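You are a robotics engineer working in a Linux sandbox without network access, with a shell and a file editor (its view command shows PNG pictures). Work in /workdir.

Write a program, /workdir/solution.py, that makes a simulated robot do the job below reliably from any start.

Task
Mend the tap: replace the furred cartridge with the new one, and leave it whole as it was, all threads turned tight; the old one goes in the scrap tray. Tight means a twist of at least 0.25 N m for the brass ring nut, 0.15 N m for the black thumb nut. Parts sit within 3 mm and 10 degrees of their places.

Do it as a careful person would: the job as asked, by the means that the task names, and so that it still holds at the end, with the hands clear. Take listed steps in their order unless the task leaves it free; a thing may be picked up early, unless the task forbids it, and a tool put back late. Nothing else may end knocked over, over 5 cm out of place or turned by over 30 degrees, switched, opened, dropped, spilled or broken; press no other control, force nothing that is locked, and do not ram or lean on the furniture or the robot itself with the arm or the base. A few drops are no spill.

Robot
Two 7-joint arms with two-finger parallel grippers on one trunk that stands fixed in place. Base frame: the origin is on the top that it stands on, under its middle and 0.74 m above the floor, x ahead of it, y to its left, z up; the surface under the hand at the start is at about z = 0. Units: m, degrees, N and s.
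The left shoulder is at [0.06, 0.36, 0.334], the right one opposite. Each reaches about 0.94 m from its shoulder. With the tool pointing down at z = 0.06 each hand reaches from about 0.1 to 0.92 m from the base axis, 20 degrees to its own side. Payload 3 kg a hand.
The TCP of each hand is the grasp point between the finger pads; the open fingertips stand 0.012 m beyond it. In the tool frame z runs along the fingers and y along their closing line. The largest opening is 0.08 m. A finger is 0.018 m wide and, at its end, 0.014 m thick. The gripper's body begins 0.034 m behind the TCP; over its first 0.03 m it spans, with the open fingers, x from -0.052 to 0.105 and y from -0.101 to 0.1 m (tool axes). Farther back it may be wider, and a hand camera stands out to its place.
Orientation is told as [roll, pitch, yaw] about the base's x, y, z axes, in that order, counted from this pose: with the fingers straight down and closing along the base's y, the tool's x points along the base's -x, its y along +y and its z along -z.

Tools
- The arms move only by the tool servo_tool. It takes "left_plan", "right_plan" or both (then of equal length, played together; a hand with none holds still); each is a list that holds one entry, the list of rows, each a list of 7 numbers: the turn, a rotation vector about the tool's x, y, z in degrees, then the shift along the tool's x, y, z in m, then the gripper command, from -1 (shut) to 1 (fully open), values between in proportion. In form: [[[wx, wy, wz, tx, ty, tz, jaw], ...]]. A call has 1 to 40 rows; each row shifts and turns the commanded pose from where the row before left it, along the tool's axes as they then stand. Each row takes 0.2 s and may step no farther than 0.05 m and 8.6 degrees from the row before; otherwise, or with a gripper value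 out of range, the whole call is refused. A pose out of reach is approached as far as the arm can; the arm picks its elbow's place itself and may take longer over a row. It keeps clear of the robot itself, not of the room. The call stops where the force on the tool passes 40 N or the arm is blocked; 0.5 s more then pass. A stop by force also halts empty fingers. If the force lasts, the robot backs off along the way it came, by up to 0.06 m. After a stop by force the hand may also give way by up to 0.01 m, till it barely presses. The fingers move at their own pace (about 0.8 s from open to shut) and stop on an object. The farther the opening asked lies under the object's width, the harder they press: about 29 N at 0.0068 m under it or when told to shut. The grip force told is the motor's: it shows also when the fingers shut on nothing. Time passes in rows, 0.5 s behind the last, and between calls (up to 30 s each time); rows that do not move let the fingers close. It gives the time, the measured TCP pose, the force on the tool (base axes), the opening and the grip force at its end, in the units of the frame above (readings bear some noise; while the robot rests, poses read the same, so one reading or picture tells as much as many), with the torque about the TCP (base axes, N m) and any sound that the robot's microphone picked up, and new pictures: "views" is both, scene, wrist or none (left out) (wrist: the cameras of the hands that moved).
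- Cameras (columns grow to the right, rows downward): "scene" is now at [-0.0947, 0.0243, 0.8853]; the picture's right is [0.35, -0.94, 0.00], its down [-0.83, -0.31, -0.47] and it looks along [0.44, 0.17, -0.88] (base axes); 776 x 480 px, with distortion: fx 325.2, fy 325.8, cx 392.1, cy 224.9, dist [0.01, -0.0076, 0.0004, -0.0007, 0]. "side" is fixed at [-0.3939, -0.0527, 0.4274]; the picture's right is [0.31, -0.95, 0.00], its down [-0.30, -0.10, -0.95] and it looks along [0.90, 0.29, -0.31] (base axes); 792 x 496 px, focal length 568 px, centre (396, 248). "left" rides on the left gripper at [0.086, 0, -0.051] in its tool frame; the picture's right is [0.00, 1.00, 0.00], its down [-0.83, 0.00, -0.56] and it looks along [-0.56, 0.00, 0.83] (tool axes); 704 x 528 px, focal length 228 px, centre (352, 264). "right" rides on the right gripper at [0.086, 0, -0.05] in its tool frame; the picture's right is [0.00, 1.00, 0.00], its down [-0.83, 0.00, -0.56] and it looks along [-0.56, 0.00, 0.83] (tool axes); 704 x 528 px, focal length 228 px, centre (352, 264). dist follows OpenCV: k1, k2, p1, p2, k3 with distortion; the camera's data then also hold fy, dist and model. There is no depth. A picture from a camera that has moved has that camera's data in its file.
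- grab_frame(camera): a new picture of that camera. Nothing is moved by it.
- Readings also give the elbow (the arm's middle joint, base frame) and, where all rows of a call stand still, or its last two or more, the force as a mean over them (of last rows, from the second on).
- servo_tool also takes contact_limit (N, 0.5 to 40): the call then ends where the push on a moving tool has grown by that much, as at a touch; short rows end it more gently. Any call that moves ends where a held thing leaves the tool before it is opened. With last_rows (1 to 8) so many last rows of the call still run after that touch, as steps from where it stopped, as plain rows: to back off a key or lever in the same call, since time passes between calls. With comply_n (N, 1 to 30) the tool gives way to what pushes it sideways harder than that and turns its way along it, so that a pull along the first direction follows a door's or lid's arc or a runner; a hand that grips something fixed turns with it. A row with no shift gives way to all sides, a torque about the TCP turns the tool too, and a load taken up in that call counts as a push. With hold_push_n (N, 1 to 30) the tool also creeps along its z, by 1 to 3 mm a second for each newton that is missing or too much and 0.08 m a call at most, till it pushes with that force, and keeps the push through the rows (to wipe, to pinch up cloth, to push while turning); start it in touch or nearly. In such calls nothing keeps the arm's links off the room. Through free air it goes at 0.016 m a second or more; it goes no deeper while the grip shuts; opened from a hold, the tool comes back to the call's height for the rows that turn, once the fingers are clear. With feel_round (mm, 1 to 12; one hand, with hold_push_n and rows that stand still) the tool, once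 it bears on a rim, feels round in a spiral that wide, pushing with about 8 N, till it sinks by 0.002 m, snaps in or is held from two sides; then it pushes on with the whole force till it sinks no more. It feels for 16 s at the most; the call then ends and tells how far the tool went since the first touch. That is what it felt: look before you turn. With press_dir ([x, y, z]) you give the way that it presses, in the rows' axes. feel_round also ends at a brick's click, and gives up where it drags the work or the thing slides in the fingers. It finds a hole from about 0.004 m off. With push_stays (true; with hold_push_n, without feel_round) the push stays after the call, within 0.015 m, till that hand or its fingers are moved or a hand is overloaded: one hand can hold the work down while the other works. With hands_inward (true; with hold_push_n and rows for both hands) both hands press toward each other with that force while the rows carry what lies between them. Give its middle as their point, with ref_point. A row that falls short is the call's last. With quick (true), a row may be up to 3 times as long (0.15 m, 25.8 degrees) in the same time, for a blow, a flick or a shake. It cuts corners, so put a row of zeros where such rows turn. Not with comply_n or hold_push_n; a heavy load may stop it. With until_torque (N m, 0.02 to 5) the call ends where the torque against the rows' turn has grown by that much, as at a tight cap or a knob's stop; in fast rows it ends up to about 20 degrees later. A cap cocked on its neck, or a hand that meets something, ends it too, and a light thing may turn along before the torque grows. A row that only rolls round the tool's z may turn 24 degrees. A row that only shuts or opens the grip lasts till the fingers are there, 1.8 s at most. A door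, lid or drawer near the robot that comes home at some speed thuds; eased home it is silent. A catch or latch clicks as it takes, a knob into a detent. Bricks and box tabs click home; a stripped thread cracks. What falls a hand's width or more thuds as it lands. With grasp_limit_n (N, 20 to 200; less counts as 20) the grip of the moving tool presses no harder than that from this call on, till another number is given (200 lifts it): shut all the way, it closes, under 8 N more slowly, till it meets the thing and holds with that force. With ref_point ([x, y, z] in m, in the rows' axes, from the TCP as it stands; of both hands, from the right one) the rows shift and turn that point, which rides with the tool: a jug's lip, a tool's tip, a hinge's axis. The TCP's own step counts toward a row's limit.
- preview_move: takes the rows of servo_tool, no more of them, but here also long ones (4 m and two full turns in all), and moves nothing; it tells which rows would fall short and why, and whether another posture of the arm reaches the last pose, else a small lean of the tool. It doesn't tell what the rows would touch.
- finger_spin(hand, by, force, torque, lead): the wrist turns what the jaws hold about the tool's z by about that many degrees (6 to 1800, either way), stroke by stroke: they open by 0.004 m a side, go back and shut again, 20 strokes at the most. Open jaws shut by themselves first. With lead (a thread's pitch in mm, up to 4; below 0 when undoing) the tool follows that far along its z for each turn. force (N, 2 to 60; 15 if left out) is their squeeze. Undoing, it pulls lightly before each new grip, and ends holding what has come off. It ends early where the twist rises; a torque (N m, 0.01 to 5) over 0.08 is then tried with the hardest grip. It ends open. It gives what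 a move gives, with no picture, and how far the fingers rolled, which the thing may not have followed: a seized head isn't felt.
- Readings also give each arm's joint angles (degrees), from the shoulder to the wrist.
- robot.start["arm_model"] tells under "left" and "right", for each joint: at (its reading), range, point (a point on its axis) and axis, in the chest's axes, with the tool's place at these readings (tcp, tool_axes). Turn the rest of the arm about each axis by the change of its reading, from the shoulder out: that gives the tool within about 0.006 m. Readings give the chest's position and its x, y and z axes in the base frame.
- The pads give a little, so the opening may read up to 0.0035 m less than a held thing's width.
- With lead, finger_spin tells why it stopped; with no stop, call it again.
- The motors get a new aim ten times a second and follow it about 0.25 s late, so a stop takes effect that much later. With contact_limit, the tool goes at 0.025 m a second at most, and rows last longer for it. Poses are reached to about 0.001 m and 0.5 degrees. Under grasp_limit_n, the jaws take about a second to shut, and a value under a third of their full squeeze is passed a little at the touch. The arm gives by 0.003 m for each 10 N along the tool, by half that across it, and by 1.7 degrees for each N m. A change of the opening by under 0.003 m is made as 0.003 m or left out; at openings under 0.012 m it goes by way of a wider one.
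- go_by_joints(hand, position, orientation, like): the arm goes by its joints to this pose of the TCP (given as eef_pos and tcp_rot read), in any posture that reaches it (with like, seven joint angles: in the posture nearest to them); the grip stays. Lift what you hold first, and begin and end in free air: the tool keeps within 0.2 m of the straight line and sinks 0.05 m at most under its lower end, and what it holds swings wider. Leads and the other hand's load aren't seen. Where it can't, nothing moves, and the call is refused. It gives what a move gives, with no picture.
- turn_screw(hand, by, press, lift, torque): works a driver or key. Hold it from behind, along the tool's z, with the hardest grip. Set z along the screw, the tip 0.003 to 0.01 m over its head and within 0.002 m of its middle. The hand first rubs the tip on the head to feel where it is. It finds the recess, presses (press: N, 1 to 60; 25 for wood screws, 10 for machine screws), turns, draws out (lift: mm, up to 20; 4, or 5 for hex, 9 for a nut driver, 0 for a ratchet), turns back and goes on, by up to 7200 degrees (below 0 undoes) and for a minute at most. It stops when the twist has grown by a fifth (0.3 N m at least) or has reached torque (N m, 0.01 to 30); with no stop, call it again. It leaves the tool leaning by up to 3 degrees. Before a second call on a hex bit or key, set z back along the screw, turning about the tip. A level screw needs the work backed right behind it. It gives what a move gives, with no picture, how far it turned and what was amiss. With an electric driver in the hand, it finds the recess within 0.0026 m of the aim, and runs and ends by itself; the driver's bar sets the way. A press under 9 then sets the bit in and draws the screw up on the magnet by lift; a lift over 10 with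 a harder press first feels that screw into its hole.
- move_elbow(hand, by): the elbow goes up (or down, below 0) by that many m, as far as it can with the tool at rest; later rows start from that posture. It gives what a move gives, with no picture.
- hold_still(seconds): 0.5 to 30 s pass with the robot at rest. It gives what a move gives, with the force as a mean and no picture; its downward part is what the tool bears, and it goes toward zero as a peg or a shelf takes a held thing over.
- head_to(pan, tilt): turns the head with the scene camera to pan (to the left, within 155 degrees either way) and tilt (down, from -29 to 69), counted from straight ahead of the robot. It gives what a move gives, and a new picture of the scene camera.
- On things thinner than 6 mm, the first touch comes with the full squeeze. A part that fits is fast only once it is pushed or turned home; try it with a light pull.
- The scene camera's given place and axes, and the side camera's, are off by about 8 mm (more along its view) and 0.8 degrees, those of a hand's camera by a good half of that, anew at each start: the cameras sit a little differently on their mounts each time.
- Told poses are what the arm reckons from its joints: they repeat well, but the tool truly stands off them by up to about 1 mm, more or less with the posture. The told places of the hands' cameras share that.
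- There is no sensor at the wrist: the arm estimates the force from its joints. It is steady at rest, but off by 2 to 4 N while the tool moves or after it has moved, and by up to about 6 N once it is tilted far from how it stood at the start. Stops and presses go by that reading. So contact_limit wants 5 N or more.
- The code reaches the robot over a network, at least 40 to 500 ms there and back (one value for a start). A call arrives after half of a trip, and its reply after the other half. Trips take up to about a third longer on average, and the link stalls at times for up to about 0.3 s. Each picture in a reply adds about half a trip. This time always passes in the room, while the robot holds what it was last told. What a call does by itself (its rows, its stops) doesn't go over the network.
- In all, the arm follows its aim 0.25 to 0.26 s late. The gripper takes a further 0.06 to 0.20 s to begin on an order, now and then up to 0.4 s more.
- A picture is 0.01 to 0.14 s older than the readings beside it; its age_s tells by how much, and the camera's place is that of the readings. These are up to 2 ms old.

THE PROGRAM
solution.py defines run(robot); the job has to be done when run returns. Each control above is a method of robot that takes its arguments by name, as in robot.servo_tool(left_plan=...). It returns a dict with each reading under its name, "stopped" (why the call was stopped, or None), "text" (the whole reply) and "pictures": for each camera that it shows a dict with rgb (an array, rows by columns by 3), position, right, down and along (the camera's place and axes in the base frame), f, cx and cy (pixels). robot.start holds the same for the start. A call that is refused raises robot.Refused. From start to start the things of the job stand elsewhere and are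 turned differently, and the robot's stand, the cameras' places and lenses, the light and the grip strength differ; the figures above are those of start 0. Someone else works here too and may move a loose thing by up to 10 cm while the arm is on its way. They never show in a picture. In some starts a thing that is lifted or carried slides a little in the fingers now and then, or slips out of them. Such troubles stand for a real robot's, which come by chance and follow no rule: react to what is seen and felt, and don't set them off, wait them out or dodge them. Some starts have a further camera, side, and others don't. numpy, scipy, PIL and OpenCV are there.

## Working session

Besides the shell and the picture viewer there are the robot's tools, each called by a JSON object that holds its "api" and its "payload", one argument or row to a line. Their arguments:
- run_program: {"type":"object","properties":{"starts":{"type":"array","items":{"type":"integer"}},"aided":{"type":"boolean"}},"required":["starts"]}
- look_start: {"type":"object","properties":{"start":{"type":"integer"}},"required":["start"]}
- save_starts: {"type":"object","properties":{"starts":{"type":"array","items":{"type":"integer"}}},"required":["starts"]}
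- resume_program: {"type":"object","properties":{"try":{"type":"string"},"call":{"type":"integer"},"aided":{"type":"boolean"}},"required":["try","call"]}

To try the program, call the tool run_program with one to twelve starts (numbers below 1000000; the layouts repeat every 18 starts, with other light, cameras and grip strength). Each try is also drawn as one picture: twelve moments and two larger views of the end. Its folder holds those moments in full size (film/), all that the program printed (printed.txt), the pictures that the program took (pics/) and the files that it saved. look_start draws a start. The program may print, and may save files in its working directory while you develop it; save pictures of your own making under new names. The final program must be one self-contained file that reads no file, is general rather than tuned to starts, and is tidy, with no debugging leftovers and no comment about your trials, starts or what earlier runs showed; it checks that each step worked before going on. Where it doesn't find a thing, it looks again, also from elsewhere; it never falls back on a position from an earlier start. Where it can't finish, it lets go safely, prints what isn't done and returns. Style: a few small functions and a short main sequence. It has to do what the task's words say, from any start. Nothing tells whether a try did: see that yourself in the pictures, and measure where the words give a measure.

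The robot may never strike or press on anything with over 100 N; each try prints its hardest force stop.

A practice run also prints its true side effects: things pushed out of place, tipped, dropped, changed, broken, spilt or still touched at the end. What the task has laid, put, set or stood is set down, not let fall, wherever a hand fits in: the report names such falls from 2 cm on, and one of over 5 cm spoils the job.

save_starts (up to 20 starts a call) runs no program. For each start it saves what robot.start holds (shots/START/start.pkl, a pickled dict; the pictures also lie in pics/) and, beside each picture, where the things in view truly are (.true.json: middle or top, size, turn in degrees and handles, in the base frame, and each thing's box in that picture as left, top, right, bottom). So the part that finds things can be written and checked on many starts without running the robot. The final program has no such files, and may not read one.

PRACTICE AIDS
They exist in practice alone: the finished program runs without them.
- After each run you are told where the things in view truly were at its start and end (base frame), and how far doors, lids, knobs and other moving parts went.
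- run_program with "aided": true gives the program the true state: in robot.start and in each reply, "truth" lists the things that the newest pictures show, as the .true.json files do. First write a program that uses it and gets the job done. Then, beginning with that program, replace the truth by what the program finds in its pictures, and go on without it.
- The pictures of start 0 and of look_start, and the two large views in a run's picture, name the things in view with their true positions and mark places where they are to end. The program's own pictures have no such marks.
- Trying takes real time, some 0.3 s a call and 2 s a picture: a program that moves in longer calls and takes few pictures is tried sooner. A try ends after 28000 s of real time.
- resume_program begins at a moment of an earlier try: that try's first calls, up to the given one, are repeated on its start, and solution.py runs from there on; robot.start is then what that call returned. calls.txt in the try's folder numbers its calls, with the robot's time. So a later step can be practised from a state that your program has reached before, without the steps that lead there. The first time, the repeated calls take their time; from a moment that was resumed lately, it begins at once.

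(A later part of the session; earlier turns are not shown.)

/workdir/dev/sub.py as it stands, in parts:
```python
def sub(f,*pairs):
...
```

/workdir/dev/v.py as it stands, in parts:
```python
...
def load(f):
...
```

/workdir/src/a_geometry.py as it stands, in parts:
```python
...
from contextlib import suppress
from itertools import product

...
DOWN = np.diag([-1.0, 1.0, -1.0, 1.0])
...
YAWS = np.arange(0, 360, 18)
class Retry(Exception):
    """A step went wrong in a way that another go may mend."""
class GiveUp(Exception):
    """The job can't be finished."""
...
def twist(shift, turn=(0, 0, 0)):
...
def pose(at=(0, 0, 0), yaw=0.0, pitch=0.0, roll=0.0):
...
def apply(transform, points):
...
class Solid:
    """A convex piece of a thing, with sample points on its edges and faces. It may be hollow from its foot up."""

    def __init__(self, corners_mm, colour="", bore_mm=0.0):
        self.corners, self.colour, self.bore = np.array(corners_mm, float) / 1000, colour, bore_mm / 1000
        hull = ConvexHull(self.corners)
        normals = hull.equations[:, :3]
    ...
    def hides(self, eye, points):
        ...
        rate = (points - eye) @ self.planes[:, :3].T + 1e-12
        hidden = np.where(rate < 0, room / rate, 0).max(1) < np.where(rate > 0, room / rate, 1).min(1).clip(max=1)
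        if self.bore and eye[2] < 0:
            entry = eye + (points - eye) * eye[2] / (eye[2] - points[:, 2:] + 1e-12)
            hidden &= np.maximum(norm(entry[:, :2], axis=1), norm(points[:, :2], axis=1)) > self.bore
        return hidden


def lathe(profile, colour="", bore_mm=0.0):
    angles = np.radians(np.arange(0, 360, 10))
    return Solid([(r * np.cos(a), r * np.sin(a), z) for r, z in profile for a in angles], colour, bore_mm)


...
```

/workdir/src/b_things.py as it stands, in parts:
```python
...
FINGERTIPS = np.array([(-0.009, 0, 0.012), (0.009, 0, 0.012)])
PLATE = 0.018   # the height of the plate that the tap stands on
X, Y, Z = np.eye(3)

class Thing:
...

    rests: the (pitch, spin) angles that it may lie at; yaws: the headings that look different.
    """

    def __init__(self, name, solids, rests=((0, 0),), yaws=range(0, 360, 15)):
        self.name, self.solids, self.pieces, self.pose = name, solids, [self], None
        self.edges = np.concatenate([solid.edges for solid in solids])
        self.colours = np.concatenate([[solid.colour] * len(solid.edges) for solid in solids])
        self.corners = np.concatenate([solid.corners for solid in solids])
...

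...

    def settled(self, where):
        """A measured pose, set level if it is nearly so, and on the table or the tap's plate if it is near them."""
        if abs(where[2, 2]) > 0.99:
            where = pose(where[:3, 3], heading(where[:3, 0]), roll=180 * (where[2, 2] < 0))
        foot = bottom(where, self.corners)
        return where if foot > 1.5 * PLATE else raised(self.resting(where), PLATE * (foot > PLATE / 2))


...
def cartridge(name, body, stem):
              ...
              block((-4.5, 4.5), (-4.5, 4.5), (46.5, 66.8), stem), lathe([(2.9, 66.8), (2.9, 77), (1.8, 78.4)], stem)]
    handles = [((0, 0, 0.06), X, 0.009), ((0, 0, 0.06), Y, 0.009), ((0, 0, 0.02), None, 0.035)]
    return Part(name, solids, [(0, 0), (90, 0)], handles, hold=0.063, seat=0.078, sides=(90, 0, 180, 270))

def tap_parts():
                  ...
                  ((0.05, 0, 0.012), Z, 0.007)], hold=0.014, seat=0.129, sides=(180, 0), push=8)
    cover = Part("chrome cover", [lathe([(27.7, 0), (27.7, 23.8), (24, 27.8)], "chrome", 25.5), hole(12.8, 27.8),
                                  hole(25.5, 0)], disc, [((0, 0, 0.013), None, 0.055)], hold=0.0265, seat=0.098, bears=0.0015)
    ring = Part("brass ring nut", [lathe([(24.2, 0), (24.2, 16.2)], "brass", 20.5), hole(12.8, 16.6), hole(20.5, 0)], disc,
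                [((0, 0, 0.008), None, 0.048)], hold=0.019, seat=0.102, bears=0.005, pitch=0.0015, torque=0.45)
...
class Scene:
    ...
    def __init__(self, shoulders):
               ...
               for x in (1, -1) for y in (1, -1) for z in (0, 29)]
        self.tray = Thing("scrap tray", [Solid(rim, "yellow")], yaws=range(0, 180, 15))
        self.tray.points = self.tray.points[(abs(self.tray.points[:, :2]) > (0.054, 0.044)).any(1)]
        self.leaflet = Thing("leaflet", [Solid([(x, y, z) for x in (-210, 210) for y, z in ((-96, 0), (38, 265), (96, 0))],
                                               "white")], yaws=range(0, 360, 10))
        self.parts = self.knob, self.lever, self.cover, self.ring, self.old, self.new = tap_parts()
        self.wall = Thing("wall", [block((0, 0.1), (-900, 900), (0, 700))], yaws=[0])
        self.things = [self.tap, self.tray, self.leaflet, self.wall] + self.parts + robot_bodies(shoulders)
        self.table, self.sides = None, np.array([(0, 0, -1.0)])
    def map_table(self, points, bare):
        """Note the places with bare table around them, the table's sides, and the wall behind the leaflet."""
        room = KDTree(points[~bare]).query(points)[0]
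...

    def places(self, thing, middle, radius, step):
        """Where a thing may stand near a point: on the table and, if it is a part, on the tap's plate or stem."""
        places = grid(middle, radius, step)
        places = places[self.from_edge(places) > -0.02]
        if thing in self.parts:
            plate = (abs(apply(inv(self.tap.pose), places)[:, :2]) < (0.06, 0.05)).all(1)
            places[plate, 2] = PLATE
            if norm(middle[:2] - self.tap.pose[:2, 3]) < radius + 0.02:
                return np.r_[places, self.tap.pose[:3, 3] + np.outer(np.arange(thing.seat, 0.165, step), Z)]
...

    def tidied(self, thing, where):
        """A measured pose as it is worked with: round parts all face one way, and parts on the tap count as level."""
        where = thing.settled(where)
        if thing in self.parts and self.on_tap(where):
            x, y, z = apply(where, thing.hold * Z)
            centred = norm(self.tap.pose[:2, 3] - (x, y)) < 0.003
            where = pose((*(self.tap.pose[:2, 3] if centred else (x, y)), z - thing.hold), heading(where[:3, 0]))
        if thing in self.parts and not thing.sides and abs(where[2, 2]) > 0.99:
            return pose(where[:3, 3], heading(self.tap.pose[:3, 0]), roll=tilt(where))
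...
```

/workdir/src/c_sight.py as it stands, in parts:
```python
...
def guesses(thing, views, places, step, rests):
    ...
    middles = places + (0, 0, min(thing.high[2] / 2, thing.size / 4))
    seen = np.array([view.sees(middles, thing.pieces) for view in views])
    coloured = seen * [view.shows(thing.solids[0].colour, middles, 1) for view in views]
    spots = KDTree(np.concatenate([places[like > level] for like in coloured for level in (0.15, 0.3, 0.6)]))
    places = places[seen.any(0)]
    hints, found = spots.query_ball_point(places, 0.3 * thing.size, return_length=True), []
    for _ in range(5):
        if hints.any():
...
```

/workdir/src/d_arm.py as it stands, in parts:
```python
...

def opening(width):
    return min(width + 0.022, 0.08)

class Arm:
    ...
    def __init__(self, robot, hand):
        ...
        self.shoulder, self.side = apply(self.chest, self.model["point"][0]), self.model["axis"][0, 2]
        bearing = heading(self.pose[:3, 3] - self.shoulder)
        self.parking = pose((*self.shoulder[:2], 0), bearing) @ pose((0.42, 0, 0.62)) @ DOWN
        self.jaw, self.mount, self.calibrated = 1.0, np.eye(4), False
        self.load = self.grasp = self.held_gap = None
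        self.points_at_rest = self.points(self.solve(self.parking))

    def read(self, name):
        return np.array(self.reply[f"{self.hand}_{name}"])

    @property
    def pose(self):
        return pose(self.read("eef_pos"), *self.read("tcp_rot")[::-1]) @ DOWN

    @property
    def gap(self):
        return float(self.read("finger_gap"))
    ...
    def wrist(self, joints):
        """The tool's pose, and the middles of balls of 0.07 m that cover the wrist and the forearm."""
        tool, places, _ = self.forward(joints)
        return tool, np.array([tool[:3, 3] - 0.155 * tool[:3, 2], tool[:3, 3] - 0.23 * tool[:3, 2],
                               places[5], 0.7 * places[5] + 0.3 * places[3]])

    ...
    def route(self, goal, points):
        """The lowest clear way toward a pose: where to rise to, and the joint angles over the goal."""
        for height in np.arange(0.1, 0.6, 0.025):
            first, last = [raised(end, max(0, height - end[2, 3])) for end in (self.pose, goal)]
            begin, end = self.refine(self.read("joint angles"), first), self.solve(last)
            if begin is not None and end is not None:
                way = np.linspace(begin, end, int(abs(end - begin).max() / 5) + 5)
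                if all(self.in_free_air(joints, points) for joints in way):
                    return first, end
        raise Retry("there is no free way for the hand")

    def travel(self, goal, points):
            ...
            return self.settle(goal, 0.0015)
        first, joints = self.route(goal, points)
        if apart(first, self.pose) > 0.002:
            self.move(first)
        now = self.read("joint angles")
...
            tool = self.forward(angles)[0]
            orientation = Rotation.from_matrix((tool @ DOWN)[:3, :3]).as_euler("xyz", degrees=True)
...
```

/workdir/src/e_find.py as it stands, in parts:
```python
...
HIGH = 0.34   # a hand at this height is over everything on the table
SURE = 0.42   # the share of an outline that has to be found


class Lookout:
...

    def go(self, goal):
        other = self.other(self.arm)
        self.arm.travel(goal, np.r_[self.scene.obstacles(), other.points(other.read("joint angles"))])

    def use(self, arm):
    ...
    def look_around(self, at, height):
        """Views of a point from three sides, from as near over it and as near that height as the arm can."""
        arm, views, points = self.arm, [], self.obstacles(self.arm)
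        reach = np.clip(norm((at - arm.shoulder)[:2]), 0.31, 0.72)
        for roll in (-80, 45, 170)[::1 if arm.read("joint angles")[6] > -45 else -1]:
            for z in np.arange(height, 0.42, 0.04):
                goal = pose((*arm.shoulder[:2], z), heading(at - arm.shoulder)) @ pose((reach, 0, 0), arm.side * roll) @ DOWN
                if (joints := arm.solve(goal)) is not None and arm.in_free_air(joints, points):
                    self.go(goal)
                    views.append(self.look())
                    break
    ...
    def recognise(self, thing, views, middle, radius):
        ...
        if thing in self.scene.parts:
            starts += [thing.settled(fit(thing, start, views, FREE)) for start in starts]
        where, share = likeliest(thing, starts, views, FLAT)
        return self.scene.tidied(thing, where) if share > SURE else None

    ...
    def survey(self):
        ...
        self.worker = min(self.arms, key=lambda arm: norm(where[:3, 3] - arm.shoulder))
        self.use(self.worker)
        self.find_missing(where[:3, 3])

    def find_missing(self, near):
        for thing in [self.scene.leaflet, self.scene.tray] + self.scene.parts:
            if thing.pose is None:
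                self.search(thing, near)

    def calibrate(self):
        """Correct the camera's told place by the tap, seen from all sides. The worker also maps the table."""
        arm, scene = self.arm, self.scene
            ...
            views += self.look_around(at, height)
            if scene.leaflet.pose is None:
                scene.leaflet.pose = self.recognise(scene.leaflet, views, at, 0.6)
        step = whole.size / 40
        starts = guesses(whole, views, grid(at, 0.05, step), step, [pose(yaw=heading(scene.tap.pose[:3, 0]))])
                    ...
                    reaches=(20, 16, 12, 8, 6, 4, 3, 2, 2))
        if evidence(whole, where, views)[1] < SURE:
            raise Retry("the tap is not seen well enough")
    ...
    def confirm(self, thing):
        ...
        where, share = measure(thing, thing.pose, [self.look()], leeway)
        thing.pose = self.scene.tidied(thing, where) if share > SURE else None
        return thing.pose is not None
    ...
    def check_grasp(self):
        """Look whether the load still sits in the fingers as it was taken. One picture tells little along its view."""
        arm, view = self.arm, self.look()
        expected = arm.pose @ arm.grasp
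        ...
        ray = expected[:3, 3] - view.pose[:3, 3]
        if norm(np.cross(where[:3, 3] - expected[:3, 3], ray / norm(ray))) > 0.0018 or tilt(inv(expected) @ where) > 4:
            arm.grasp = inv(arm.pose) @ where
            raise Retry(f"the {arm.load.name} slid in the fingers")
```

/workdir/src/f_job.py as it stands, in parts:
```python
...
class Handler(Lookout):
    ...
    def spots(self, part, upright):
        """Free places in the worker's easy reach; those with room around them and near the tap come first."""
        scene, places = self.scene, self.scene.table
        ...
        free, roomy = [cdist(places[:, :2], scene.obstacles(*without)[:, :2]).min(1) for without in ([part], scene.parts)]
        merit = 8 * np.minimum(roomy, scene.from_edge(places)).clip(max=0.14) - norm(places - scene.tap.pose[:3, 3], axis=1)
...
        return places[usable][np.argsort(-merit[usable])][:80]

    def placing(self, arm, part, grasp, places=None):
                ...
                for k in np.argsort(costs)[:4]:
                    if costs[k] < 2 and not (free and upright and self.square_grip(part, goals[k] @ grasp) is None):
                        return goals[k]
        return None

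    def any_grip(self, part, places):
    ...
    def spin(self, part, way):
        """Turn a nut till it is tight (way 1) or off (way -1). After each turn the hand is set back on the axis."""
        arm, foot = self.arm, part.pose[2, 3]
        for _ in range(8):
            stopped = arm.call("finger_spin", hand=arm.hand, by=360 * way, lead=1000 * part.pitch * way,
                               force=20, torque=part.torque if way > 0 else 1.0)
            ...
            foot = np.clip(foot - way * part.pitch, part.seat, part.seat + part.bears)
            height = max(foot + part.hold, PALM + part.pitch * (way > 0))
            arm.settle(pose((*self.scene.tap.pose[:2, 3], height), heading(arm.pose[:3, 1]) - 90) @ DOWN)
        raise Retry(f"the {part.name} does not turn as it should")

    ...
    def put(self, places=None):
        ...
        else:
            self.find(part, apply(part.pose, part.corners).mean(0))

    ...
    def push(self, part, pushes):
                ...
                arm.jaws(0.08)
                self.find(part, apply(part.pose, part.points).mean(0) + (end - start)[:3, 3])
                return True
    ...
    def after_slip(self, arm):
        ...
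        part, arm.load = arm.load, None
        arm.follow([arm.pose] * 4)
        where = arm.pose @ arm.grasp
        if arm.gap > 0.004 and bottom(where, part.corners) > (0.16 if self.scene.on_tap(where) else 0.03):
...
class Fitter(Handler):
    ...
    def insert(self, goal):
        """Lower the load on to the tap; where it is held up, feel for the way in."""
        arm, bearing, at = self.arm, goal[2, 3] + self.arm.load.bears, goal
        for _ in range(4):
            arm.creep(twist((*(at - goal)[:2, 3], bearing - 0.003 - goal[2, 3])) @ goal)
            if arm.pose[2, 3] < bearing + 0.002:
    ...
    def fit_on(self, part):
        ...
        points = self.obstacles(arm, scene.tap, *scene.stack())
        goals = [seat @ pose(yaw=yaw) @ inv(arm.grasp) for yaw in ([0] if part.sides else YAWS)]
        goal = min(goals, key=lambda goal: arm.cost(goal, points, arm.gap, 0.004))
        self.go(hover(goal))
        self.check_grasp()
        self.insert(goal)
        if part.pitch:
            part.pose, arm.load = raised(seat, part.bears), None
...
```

View /tmp/a.png

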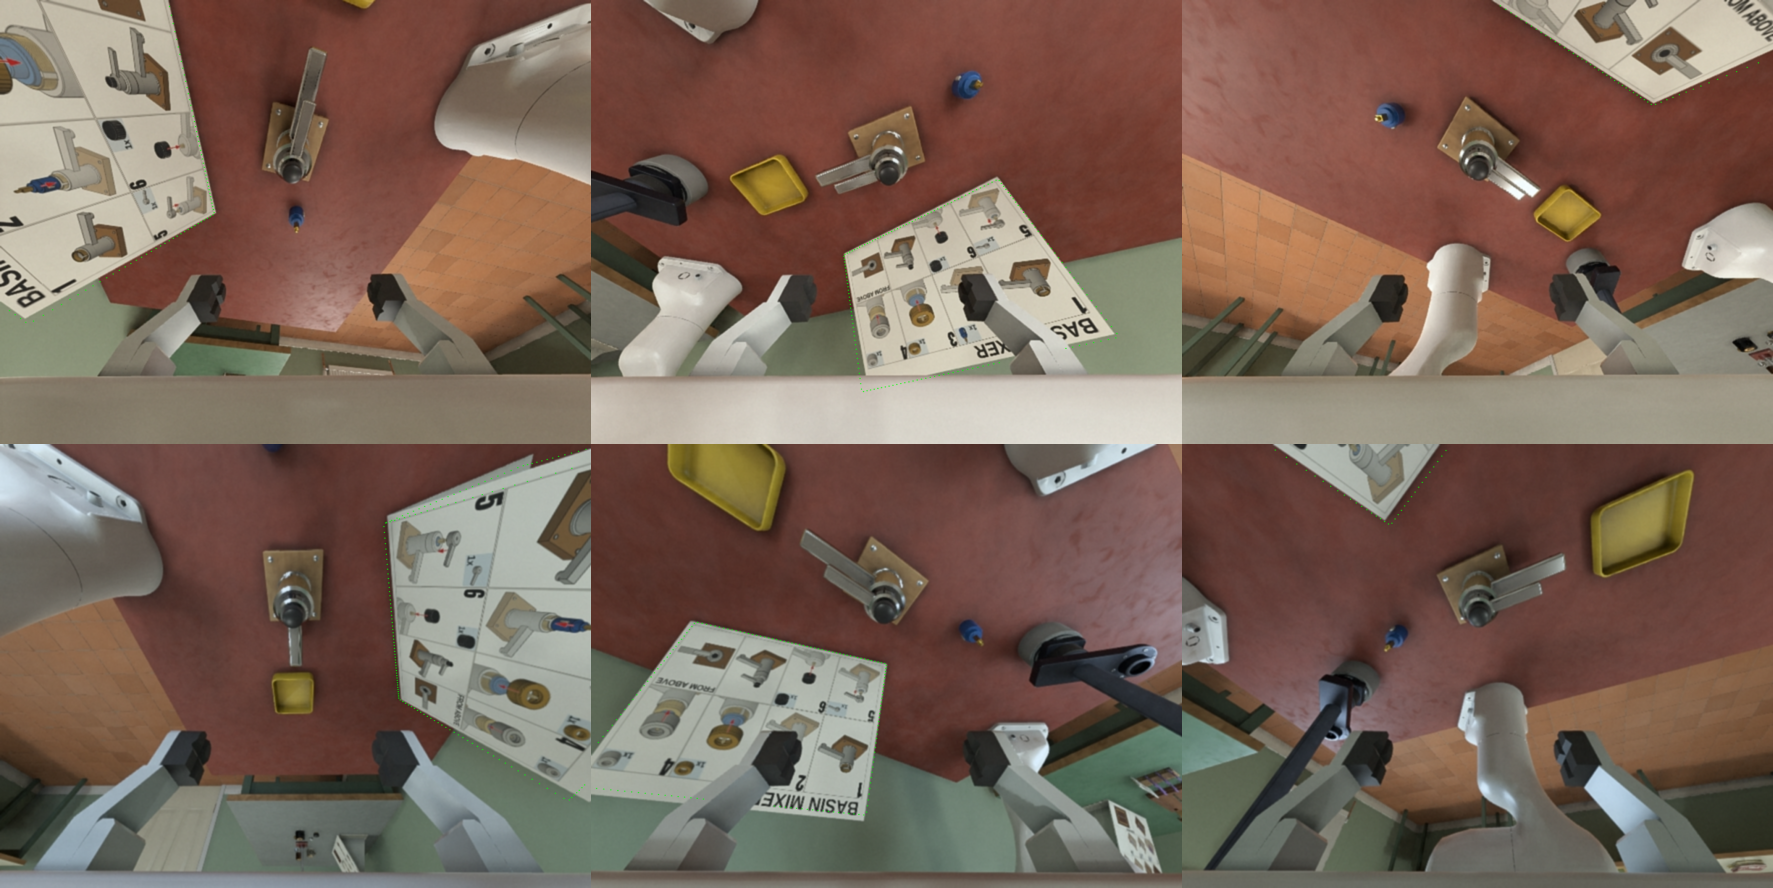

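```bash
cd /workdir && cat > /tmp/e.py <<'E'
exec(open('/workdir/dev/sub.py').read())
sub('src/a_geometry.py',
('''    """A convex piece of a thing, with sample points on its edges and faces. It may be hollow from its foot up."""

    def __init__(self, corners_mm, colour="", bore_mm=0.0):
        self.corners, self.colour, self.bore = np.array(corners_mm, float) / 1000, colour, bore_mm / 1000
''','''    """A convex piece of a thing, with sample points on its edges and faces. It may be open at its top (1) or foot (-1)."""

    def __init__(self, corners_mm, colour="", mouth=0):
        self.corners, self.colour, self.mouth = np.array(corners_mm, float) / 1000, colour, mouth
'''),
('''        hidden = np.where(rate < 0, room / rate, 0).max(1) < np.where(rate > 0, room / rate, 1).min(1).clip(max=1)
        if self.bore and eye[2] < 0:
            entry = eye + (points - eye) * eye[2] / (eye[2] - points[:, 2:] + 1e-12)
            hidden &= np.maximum(norm(entry[:, :2], axis=1), norm(points[:, :2], axis=1)) > self.bore
        return hidden


def lathe(profile, colour="", bore_mm=0.0):
    angles = np.radians(np.arange(0, 360, 10))
    return Solid([(r * np.cos(a), r * np.sin(a), z) for r, z in profile for a in angles], colour, bore_mm)
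''','''        entries, leaves = np.where(rate < 0, room / rate, 0), np.where(rate > 0, room / rate, 1).min(1)
        seen_inside = (self.planes[entries.argmax(1), 2] * self.mouth > 0.99) & (leaves > 0.99)
        return (entries.max(1) < leaves.clip(max=1)) & ~seen_inside


def lathe(profile, colour="", mouth=0):
    angles = np.radians(np.arange(0, 360, 10))
    return Solid([(r * np.cos(a), r * np.sin(a), z) for r, z in profile for a in angles], colour, mouth)
'''))
sub('src/b_things.py',
('PLATE = 0.018   # the height of the plate that the tap stands on\n',''),
('''    rests: the (pitch, spin) angles that it may lie at; yaws: the headings that look different.
    """

    def __init__(self, name, solids, rests=((0, 0),), yaws=range(0, 360, 15)):
        self.name, self.solids, self.pieces, self.pose = name, solids, [self], None
''','''    rests: the (pitch, spin) angles that it may lie at; yaws: the headings that look different
    sure: the share of its outline that has to be found in the pictures
    """

    def __init__(self, name, solids, rests=((0, 0),), yaws=range(0, 360, 15), sure=0.42):
        self.name, self.solids, self.sure, self.pieces, self.pose = name, solids, sure, [self], None
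'''),
('''    def settled(self, where):
        """A measured pose, set level if it is nearly so, and on the table or the tap's plate if it is near them."""
        if abs(where[2, 2]) > 0.99:
            where = pose(where[:3, 3], heading(where[:3, 0]), roll=180 * (where[2, 2] < 0))
        foot = bottom(where, self.corners)
        return where if foot > 1.5 * PLATE else raised(self.resting(where), PLATE * (foot > PLATE / 2))
''','''    def middle(self, where):
        return apply(where, (self.low + self.high) / 2)
'''),
('"chrome", 25.5)','"chrome", -1)'),('"brass", 20.5)','"brass", -1)'),
('handles = [((0, 0, 0.06), X, 0.009), ((0, 0, 0.06), Y, 0.009),','handles = [((0, 0, 0.064), X, 0.009), ((0, 0, 0.064), Y, 0.009),'),
('[Solid(rim, "yellow")]','[Solid(rim, "yellow", 1)]'),
('''"white")], yaws=range(0, 360, 10))''','''"white")], yaws=range(0, 360, 10), sure=0.25)'''),
('''        self.wall = Thing("wall", [block((0, 0.1), (-900, 900), (0, 700))], yaws=[0])
''','''        slope = Solid([(x - 0.5 * z, y, 450 + z) for x in (0, 0.1) for y in (-900, 900) for z in (0, 650)])
        self.wall = Thing("wall", [block((0, 0.1), (-900, 900), (0, 450)), slope], yaws=[0])
'''),
('the table\'s sides, and the wall behind the leaflet."""','the table\'s sides, and the sloping wall behind the leaflet."""'),
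('''    def places(self, thing, middle, radius, step):
        """Where a thing may stand near a point: on the table and, if it is a part, on the tap's plate or stem."""
        places = grid(middle, radius, step)
        places = places[self.from_edge(places) > -0.02]
        if thing in self.parts:
            plate = (abs(apply(inv(self.tap.pose), places)[:, :2]) < (0.06, 0.05)).all(1)
            places[plate, 2] = PLATE
''','''    def floor(self, places):
        """The height of what a part would lie on: the table, the tap's plate or the tray."""
        return sum(height * (abs(apply(inv(thing.pose), places)[..., :2]) < (0.06, 0.05)).all(-1)
                   for thing, height in ((self.tap, 0.018), (self.tray, 0.004)) if thing.pose is not None)

    def places(self, thing, middle, radius, step):
        """Where a thing may stand near a point; a part may also be caught on the tap's stem."""
        places = grid(middle, radius, step)
        places = places[self.from_edge(places) > -0.02]
        if thing in self.parts:
            places[:, 2] = self.floor(places)
'''),
('''    def tidied(self, thing, where):
        """A measured pose as it is worked with: round parts all face one way, and parts on the tap count as level."""
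        where = thing.settled(where)
        if thing in self.parts and self.on_tap(where):
''','''    def settled(self, part, where):
        """A measured pose, set level if it is nearly so, and set down on what it is near."""
        if abs(where[2, 2]) > 0.99:
            where = pose(where[:3, 3], heading(where[:3, 0]), roll=180 * (where[2, 2] < 0))
        foot, floor = bottom(where, part.corners), self.floor(part.middle(where))
        return where if foot > floor + 0.01 else raised(part.resting(where), floor * (foot > floor - 0.009))

    def tidied(self, thing, where):
        """A measured pose as it is worked with: round parts all face one way, and parts on the tap count as level."""
        if thing not in self.parts:
            return where
        where = self.settled(thing, where)
        if self.on_tap(where):
'''),
('if thing in self.parts and not thing.sides and abs(where[2, 2]) > 0.99:','if not thing.sides and abs(where[2, 2]) > 0.99:'))
sub('src/c_sight.py',
('''    seen = np.array([view.sees(middles, thing.pieces) for view in views])
    coloured = seen * [view.shows(thing.solids[0].colour, middles, 1) for view in views]
    spots = KDTree(np.concatenate([places[like > level] for like in coloured for level in (0.15, 0.3, 0.6)]))
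    places = places[seen.any(0)]
    hints, found = spots.query_ball_point(places, 0.3 * thing.size, return_length=True), []
''','''    seen, coloured = np.zeros(len(places), bool), np.zeros(len(places), int)
    for view in views:
        sees = view.sees(middles, thing.pieces)
        seen |= sees
        coloured += sees * np.digitize(view.shows(thing.solids[0].colour, middles, 1), (0.15, 0.3, 0.6))
    spots, places = KDTree(places.repeat(coloured, axis=0)), places[seen]
    hints, found = spots.query_ball_point(places, 0.3 * thing.size, return_length=True), []
'''))
sub('src/d_arm.py',
('''        bearing = heading(self.pose[:3, 3] - self.shoulder)
        self.parking = pose((*self.shoulder[:2], 0), bearing) @ pose((0.42, 0, 0.62)) @ DOWN
        self.jaw, self.mount, self.calibrated = 1.0, np.eye(4), False
        self.load = self.grasp = self.held_gap = None
        self.points_at_rest = self.points(self.solve(self.parking))
''','''        self.jaw, self.mount, self.calibrated = 1.0, np.eye(4), False
        self.load = self.grasp = self.held_gap = None
        self.bearing = heading(self.pose[:3, 3] - self.shoulder)
        self.choose_parking([0.4], np.zeros((1, 3)))

    def choose_parking(self, heights, points):
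        """Where the arm waits: drawn in, near the bearing that it began at, and as high as there is room."""
        for z, turn in product(heights, (0, 8, -8, 16, -16, 24, -24)):
            goal = pose((*self.shoulder[:2], z), self.bearing + turn) @ pose(0.34 * X) @ DOWN
            if (joints := self.solve(goal)) is not None and self.clearance(joints, points, 0.08) > 0.025:
                self.parking, self.points_at_rest = goal, self.points(joints)
                return
'''),
('''cover the wrist and the forearm."""''','''cover the wrist, the forearm and the elbow."""'''),
('''                               places[5], 0.7 * places[5] + 0.3 * places[3]])''','''                               *np.linspace(places[5], places[3], 4)])'''),
('''        """The lowest clear way toward a pose: where to rise to, and the joint angles over the goal."""
        for height in np.arange(0.1, 0.6, 0.025):
            first, last = [raised(end, max(0, height - end[2, 3])) for end in (self.pose, goal)]
            begin, end = self.refine(self.read("joint angles"), first), self.solve(last)
            if begin is not None and end is not None:
                way = np.linspace(begin, end, int(abs(end - begin).max() / 5) + 5)
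                if all(self.in_free_air(joints, points) for joints in way):
                    return first, end
        raise Retry("there is no free way for the hand")
''','''        """The lowest and straightest clear way to over a pose, as joint angles to pass, or None."""
        for detour, height in product((0, -0.07, 0.07, -0.14, 0.14), np.arange(0.1, 0.5, 0.025)):
            first, last = [raised(end, max(0, height - end[2, 3])) for end in (self.pose, goal)]
            way = [self.refine(self.read("joint angles"), first), self.solve(last)]
            if detour and all(joints is not None for joints in way):
                halfway = self.forward(np.mean(way, axis=0))[0]
                outward = pose(yaw=heading(halfway[:3, 3] - self.shoulder))[:3, 0]
                way.insert(1, self.solve(twist(detour * outward) @ halfway))
            if all(joints is not None for joints in way) and all(self.in_free_air(joints, points) for joints in stages(way, 4, 10)):
                return way
        return None
'''),
('''        first, joints = self.route(goal, points)
        if apart(first, self.pose) > 0.002:
            self.move(first)
        now = self.read("joint angles")
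        for angles in np.linspace(now, joints, int(abs(joints - now)[:6].max() / 50) + 2)[1:]:
''','''        if (way := self.route(goal, points)) is None:
            raise Retry("there is no free way for the hand")
        if (rise := self.forward(way[0])[0][2, 3] - self.pose[2, 3]) > 0.005:
            self.move(raised(self.pose, rise))
        for angles in stages(way, 60, 360)[1:]:
'''),
('''def opening(width):
''','''def stages(way, bend, roll):
    """Joint angles along a way, so close that no joint bends and the tool doesn't roll by more between them."""
    return [way[0]] + [joints for a, b in zip(way, way[1:]) for joints in
                       np.linspace(a, b, int((abs(b - a) / ([bend] * 6 + [roll])).max()) + 2)[1:]]


def opening(width):
'''))
sub('src/e_find.py',
('SURE = 0.42   # the share of an outline that has to be found\n',''),
('''    def go(self, goal):
        other = self.other(self.arm)
        self.arm.travel(goal, np.r_[self.scene.obstacles(), other.points(other.read("joint angles"))])
''','''    def in_the_way(self):
        """What the working arm has to keep clear of now."""
        other = self.other(self.arm)
        return np.r_[self.scene.obstacles(), other.points(other.read("joint angles"))]

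    def go(self, goal):
        self.arm.travel(goal, self.in_the_way())
'''),
('''        arm, views, points = self.arm, [], self.obstacles(self.arm)
        reach = np.clip(norm((at - arm.shoulder)[:2]), 0.31, 0.72)
        for roll in (-80, 45, 170)[::1 if arm.read("joint angles")[6] > -45 else -1]:
            for z in np.arange(height, 0.42, 0.04):
                goal = pose((*arm.shoulder[:2], z), heading(at - arm.shoulder)) @ pose((reach, 0, 0), arm.side * roll) @ DOWN
                if (joints := arm.solve(goal)) is not None and arm.in_free_air(joints, points):
                    self.go(goal)
''','''        arm, views, points = self.arm, [], self.in_the_way()
        stations = np.concatenate([grid(at, 0.24, 0.04) + z * Z for z in height + np.arange(-0.12, 0.2, 0.04) if z > 0.11])
        stations = stations[norm((stations - (*at[:2], height)) * (1, 1, 0.5), axis=1).argsort()]
        for roll in (-80, 45, 170)[::1 if arm.read("joint angles")[6] > -45 else -1]:
            for goal in (pose(station, heading(station - arm.shoulder) + arm.side * roll) @ DOWN for station in stations):
                joints = arm.solve(goal)
                if joints is not None and arm.in_free_air(joints, points) and arm.route(goal, points):
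                    self.go(goal)
'''),
('starts += [thing.settled(fit(thing, start, views, FREE)) for start in starts]','starts += [self.scene.settled(thing, fit(thing, start, views, FREE)) for start in starts]'),
('return self.scene.tidied(thing, where) if share > SURE else None','return self.scene.tidied(thing, where) if share > thing.sure else None'),
('thing.pose = self.scene.tidied(thing, where) if share > SURE else None','thing.pose = self.scene.tidied(thing, where) if share > thing.sure else None'),
('''        self.use(self.worker)
        self.find_missing(where[:3, 3])
''','''        self.use(self.worker)
        for arm in self.arms:
            arm.choose_parking((0.62, 0.56, 0.5), scene.obstacles())
        self.use(self.worker)
        self.find_missing(where[:3, 3])
'''),
('for thing in [self.scene.leaflet, self.scene.tray] + self.scene.parts:','for thing in [self.scene.tray] + self.scene.parts:'),
('''            if scene.leaflet.pose is None:
                scene.leaflet.pose = self.recognise(scene.leaflet, views, at, 0.6)
''','''            if scene.leaflet.pose is None:
                self.find_leaflet(views, at)
'''),
('''    def calibrate(self):
''','''    def find_leaflet(self, views, near):
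        for views in chain([views], self.head_views()):
            self.scene.leaflet.pose = self.recognise(self.scene.leaflet, views, near, 0.6)
            if self.scene.leaflet.pose is not None:
                return
        raise GiveUp("the leaflet, which the hands must keep clear of, is not to be seen")

    def calibrate(self):
'''),
('evidence(whole, where, views)[1] < SURE','evidence(whole, where, views)[1] < whole.sure'),
('''        """Look whether the load still sits in the fingers as it was taken. One picture tells little along its view."""
''','''        """Look whether the load has slid in the fingers, and note how it sits then. One picture tells little along its view."""
'''),
('''        if norm(np.cross(where[:3, 3] - expected[:3, 3], ray / norm(ray))) > 0.0018 or tilt(inv(expected) @ where) > 4:
            arm.grasp = inv(arm.pose) @ where
            raise Retry(f"the {arm.load.name} slid in the fingers")
''','''        if tilt(inv(expected) @ where) > 4:
            arm.grasp = inv(arm.pose) @ where
            raise Retry(f"the {arm.load.name} turned in the fingers")
        if norm(np.cross(where[:3, 3] - expected[:3, 3], ray / norm(ray))) > 0.0018:
            arm.grasp = inv(arm.pose) @ twist((where - expected)[:3, 3]) @ expected
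'''))
sub('src/a_geometry.py',('from itertools import product','from itertools import chain, product'))
sub('src/f_job.py',
('''those with room around them and near the tap come first."""''','''those with room around them, close behind the tap, come first."""'''),
('''        merit = 8 * np.minimum(roomy, scene.from_edge(places)).clip(max=0.14) - norm(places - scene.tap.pose[:3, 3], axis=1)
        usable = (reach > 0.38) & (reach < 0.72) & (free > (0.06 + part.high[0] if upright else 0.11))
''','''        offsets = apply(inv(scene.tap.pose), places)
        merit = 6 * np.minimum(roomy, scene.from_edge(places)).clip(max=0.14) - norm(offsets, axis=1) - (offsets[:, 0] > 0)
        usable = (reach > 0.36) & (reach < 0.72) & (free > (0.05 + part.high[0] if upright else 0.11))
'''),
('''                    if costs[k] < 2 and not (free and upright and self.square_grip(part, goals[k] @ grasp) is None):
                        return goals[k]
''','''                    if costs[k] < 2 and not (free and upright and self.square_grip(part, goals[k] @ grasp) is None):
                        if not arm.load or arm.route(hover(goals[k]), points):
                            return goals[k]
'''),
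('self.find(part, apply(part.pose, part.corners).mean(0))','self.find(part, part.middle(part.pose))'),
('self.find(part, apply(part.pose, part.points).mean(0) + (end - start)[:3, 3])','self.find(part, part.middle(part.pose) + (end - start)[:3, 3])'),
('''        """Turn a nut till it is tight (way 1) or off (way -1). After each turn the hand is set back on the axis."""
        arm, foot = self.arm, part.pose[2, 3]
        for _ in range(8):
''','''        """Turn a nut till it is tight (way 1) or off (way -1). Between turns the open hand is set back on the axis."""
        arm, foot, axis = self.arm, part.pose[2, 3], self.scene.tap.pose[:2, 3]
        for turn in range(8):
            if turn or norm(arm.pose[:2, 3] - axis) > 0.002:
                arm.jaws(part.width + 0.012)
                height = max(foot + part.hold, PALM + part.pitch * (way > 0))
                arm.settle(pose((*axis, height), heading(arm.pose[:3, 1]) - 90) @ DOWN)
'''),
('''            height = max(foot + part.hold, PALM + part.pitch * (way > 0))
            arm.settle(pose((*self.scene.tap.pose[:2, 3], height), heading(arm.pose[:3, 1]) - 90) @ DOWN)
        raise''','''        raise'''),
('arm.follow([arm.pose] * 4)\n        where','arm.follow([arm.pose] * 10)\n        where'),
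('''        goals = [seat @ pose(yaw=yaw) @ inv(arm.grasp) for yaw in ([0] if part.sides else YAWS)]
        goal = min(goals, key=lambda goal: arm.cost(goal, points, arm.gap, 0.004))
        self.go(hover(goal))
        self.check_grasp()
        self.insert(goal)
''','''        seats = [seat @ pose(yaw=yaw) for yaw in ([0] if part.sides else YAWS)]
        seated = min(seats, key=lambda seated: arm.cost(seated @ inv(arm.grasp), points, arm.gap, 0.004))
        self.go(hover(seated @ inv(arm.grasp)))
        self.check_grasp()
        self.insert(seated @ inv(arm.grasp))
'''),
('''        arm, bearing, at = self.arm, goal[2, 3] + self.arm.load.bears, goal
''','''        arm, bearing, at = self.arm, goal[2, 3] + self.arm.load.bears, goal
        arm.settle(hover(goal), 0.0015)
'''))
E
python3 /tmp/e.py && ./build.sh && sed -n '/    def spin/,/does not turn/p' src/f_job.py
```

```text
1312 solution.py
    def spin(self, part, way):
        """Turn a nut till it is tight (way 1) or off (way -1). Between turns the open hand is set back on the axis."""
        arm, foot, axis = self.arm, part.pose[2, 3], self.scene.tap.pose[:2, 3]
        for turn in range(8):
            if turn or norm(arm.pose[:2, 3] - axis) > 0.002:
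                arm.jaws(part.width + 0.012)
                height = max(foot + part.hold, PALM + part.pitch * (way > 0))
                arm.settle(pose((*axis, height), heading(arm.pose[:3, 1]) - 90) @ DOWN)
            stopped = arm.call("finger_spin", hand=arm.hand, by=360 * way, lead=1000 * part.pitch * way,
                               force=20, torque=part.torque if way > 0 else 1.0)
            arm.jaw = min(arm.gap / 0.04 - 1, 1.0)
            if ("torque asked" if way > 0 else "come off") in stopped:
                return
            if "hold nothing" in stopped:
                break
            foot = np.clip(foot - way * part.pitch, part.seat, part.seat + part.bears)
        raise Retry(f"the {part.name} does not turn as it should")
```

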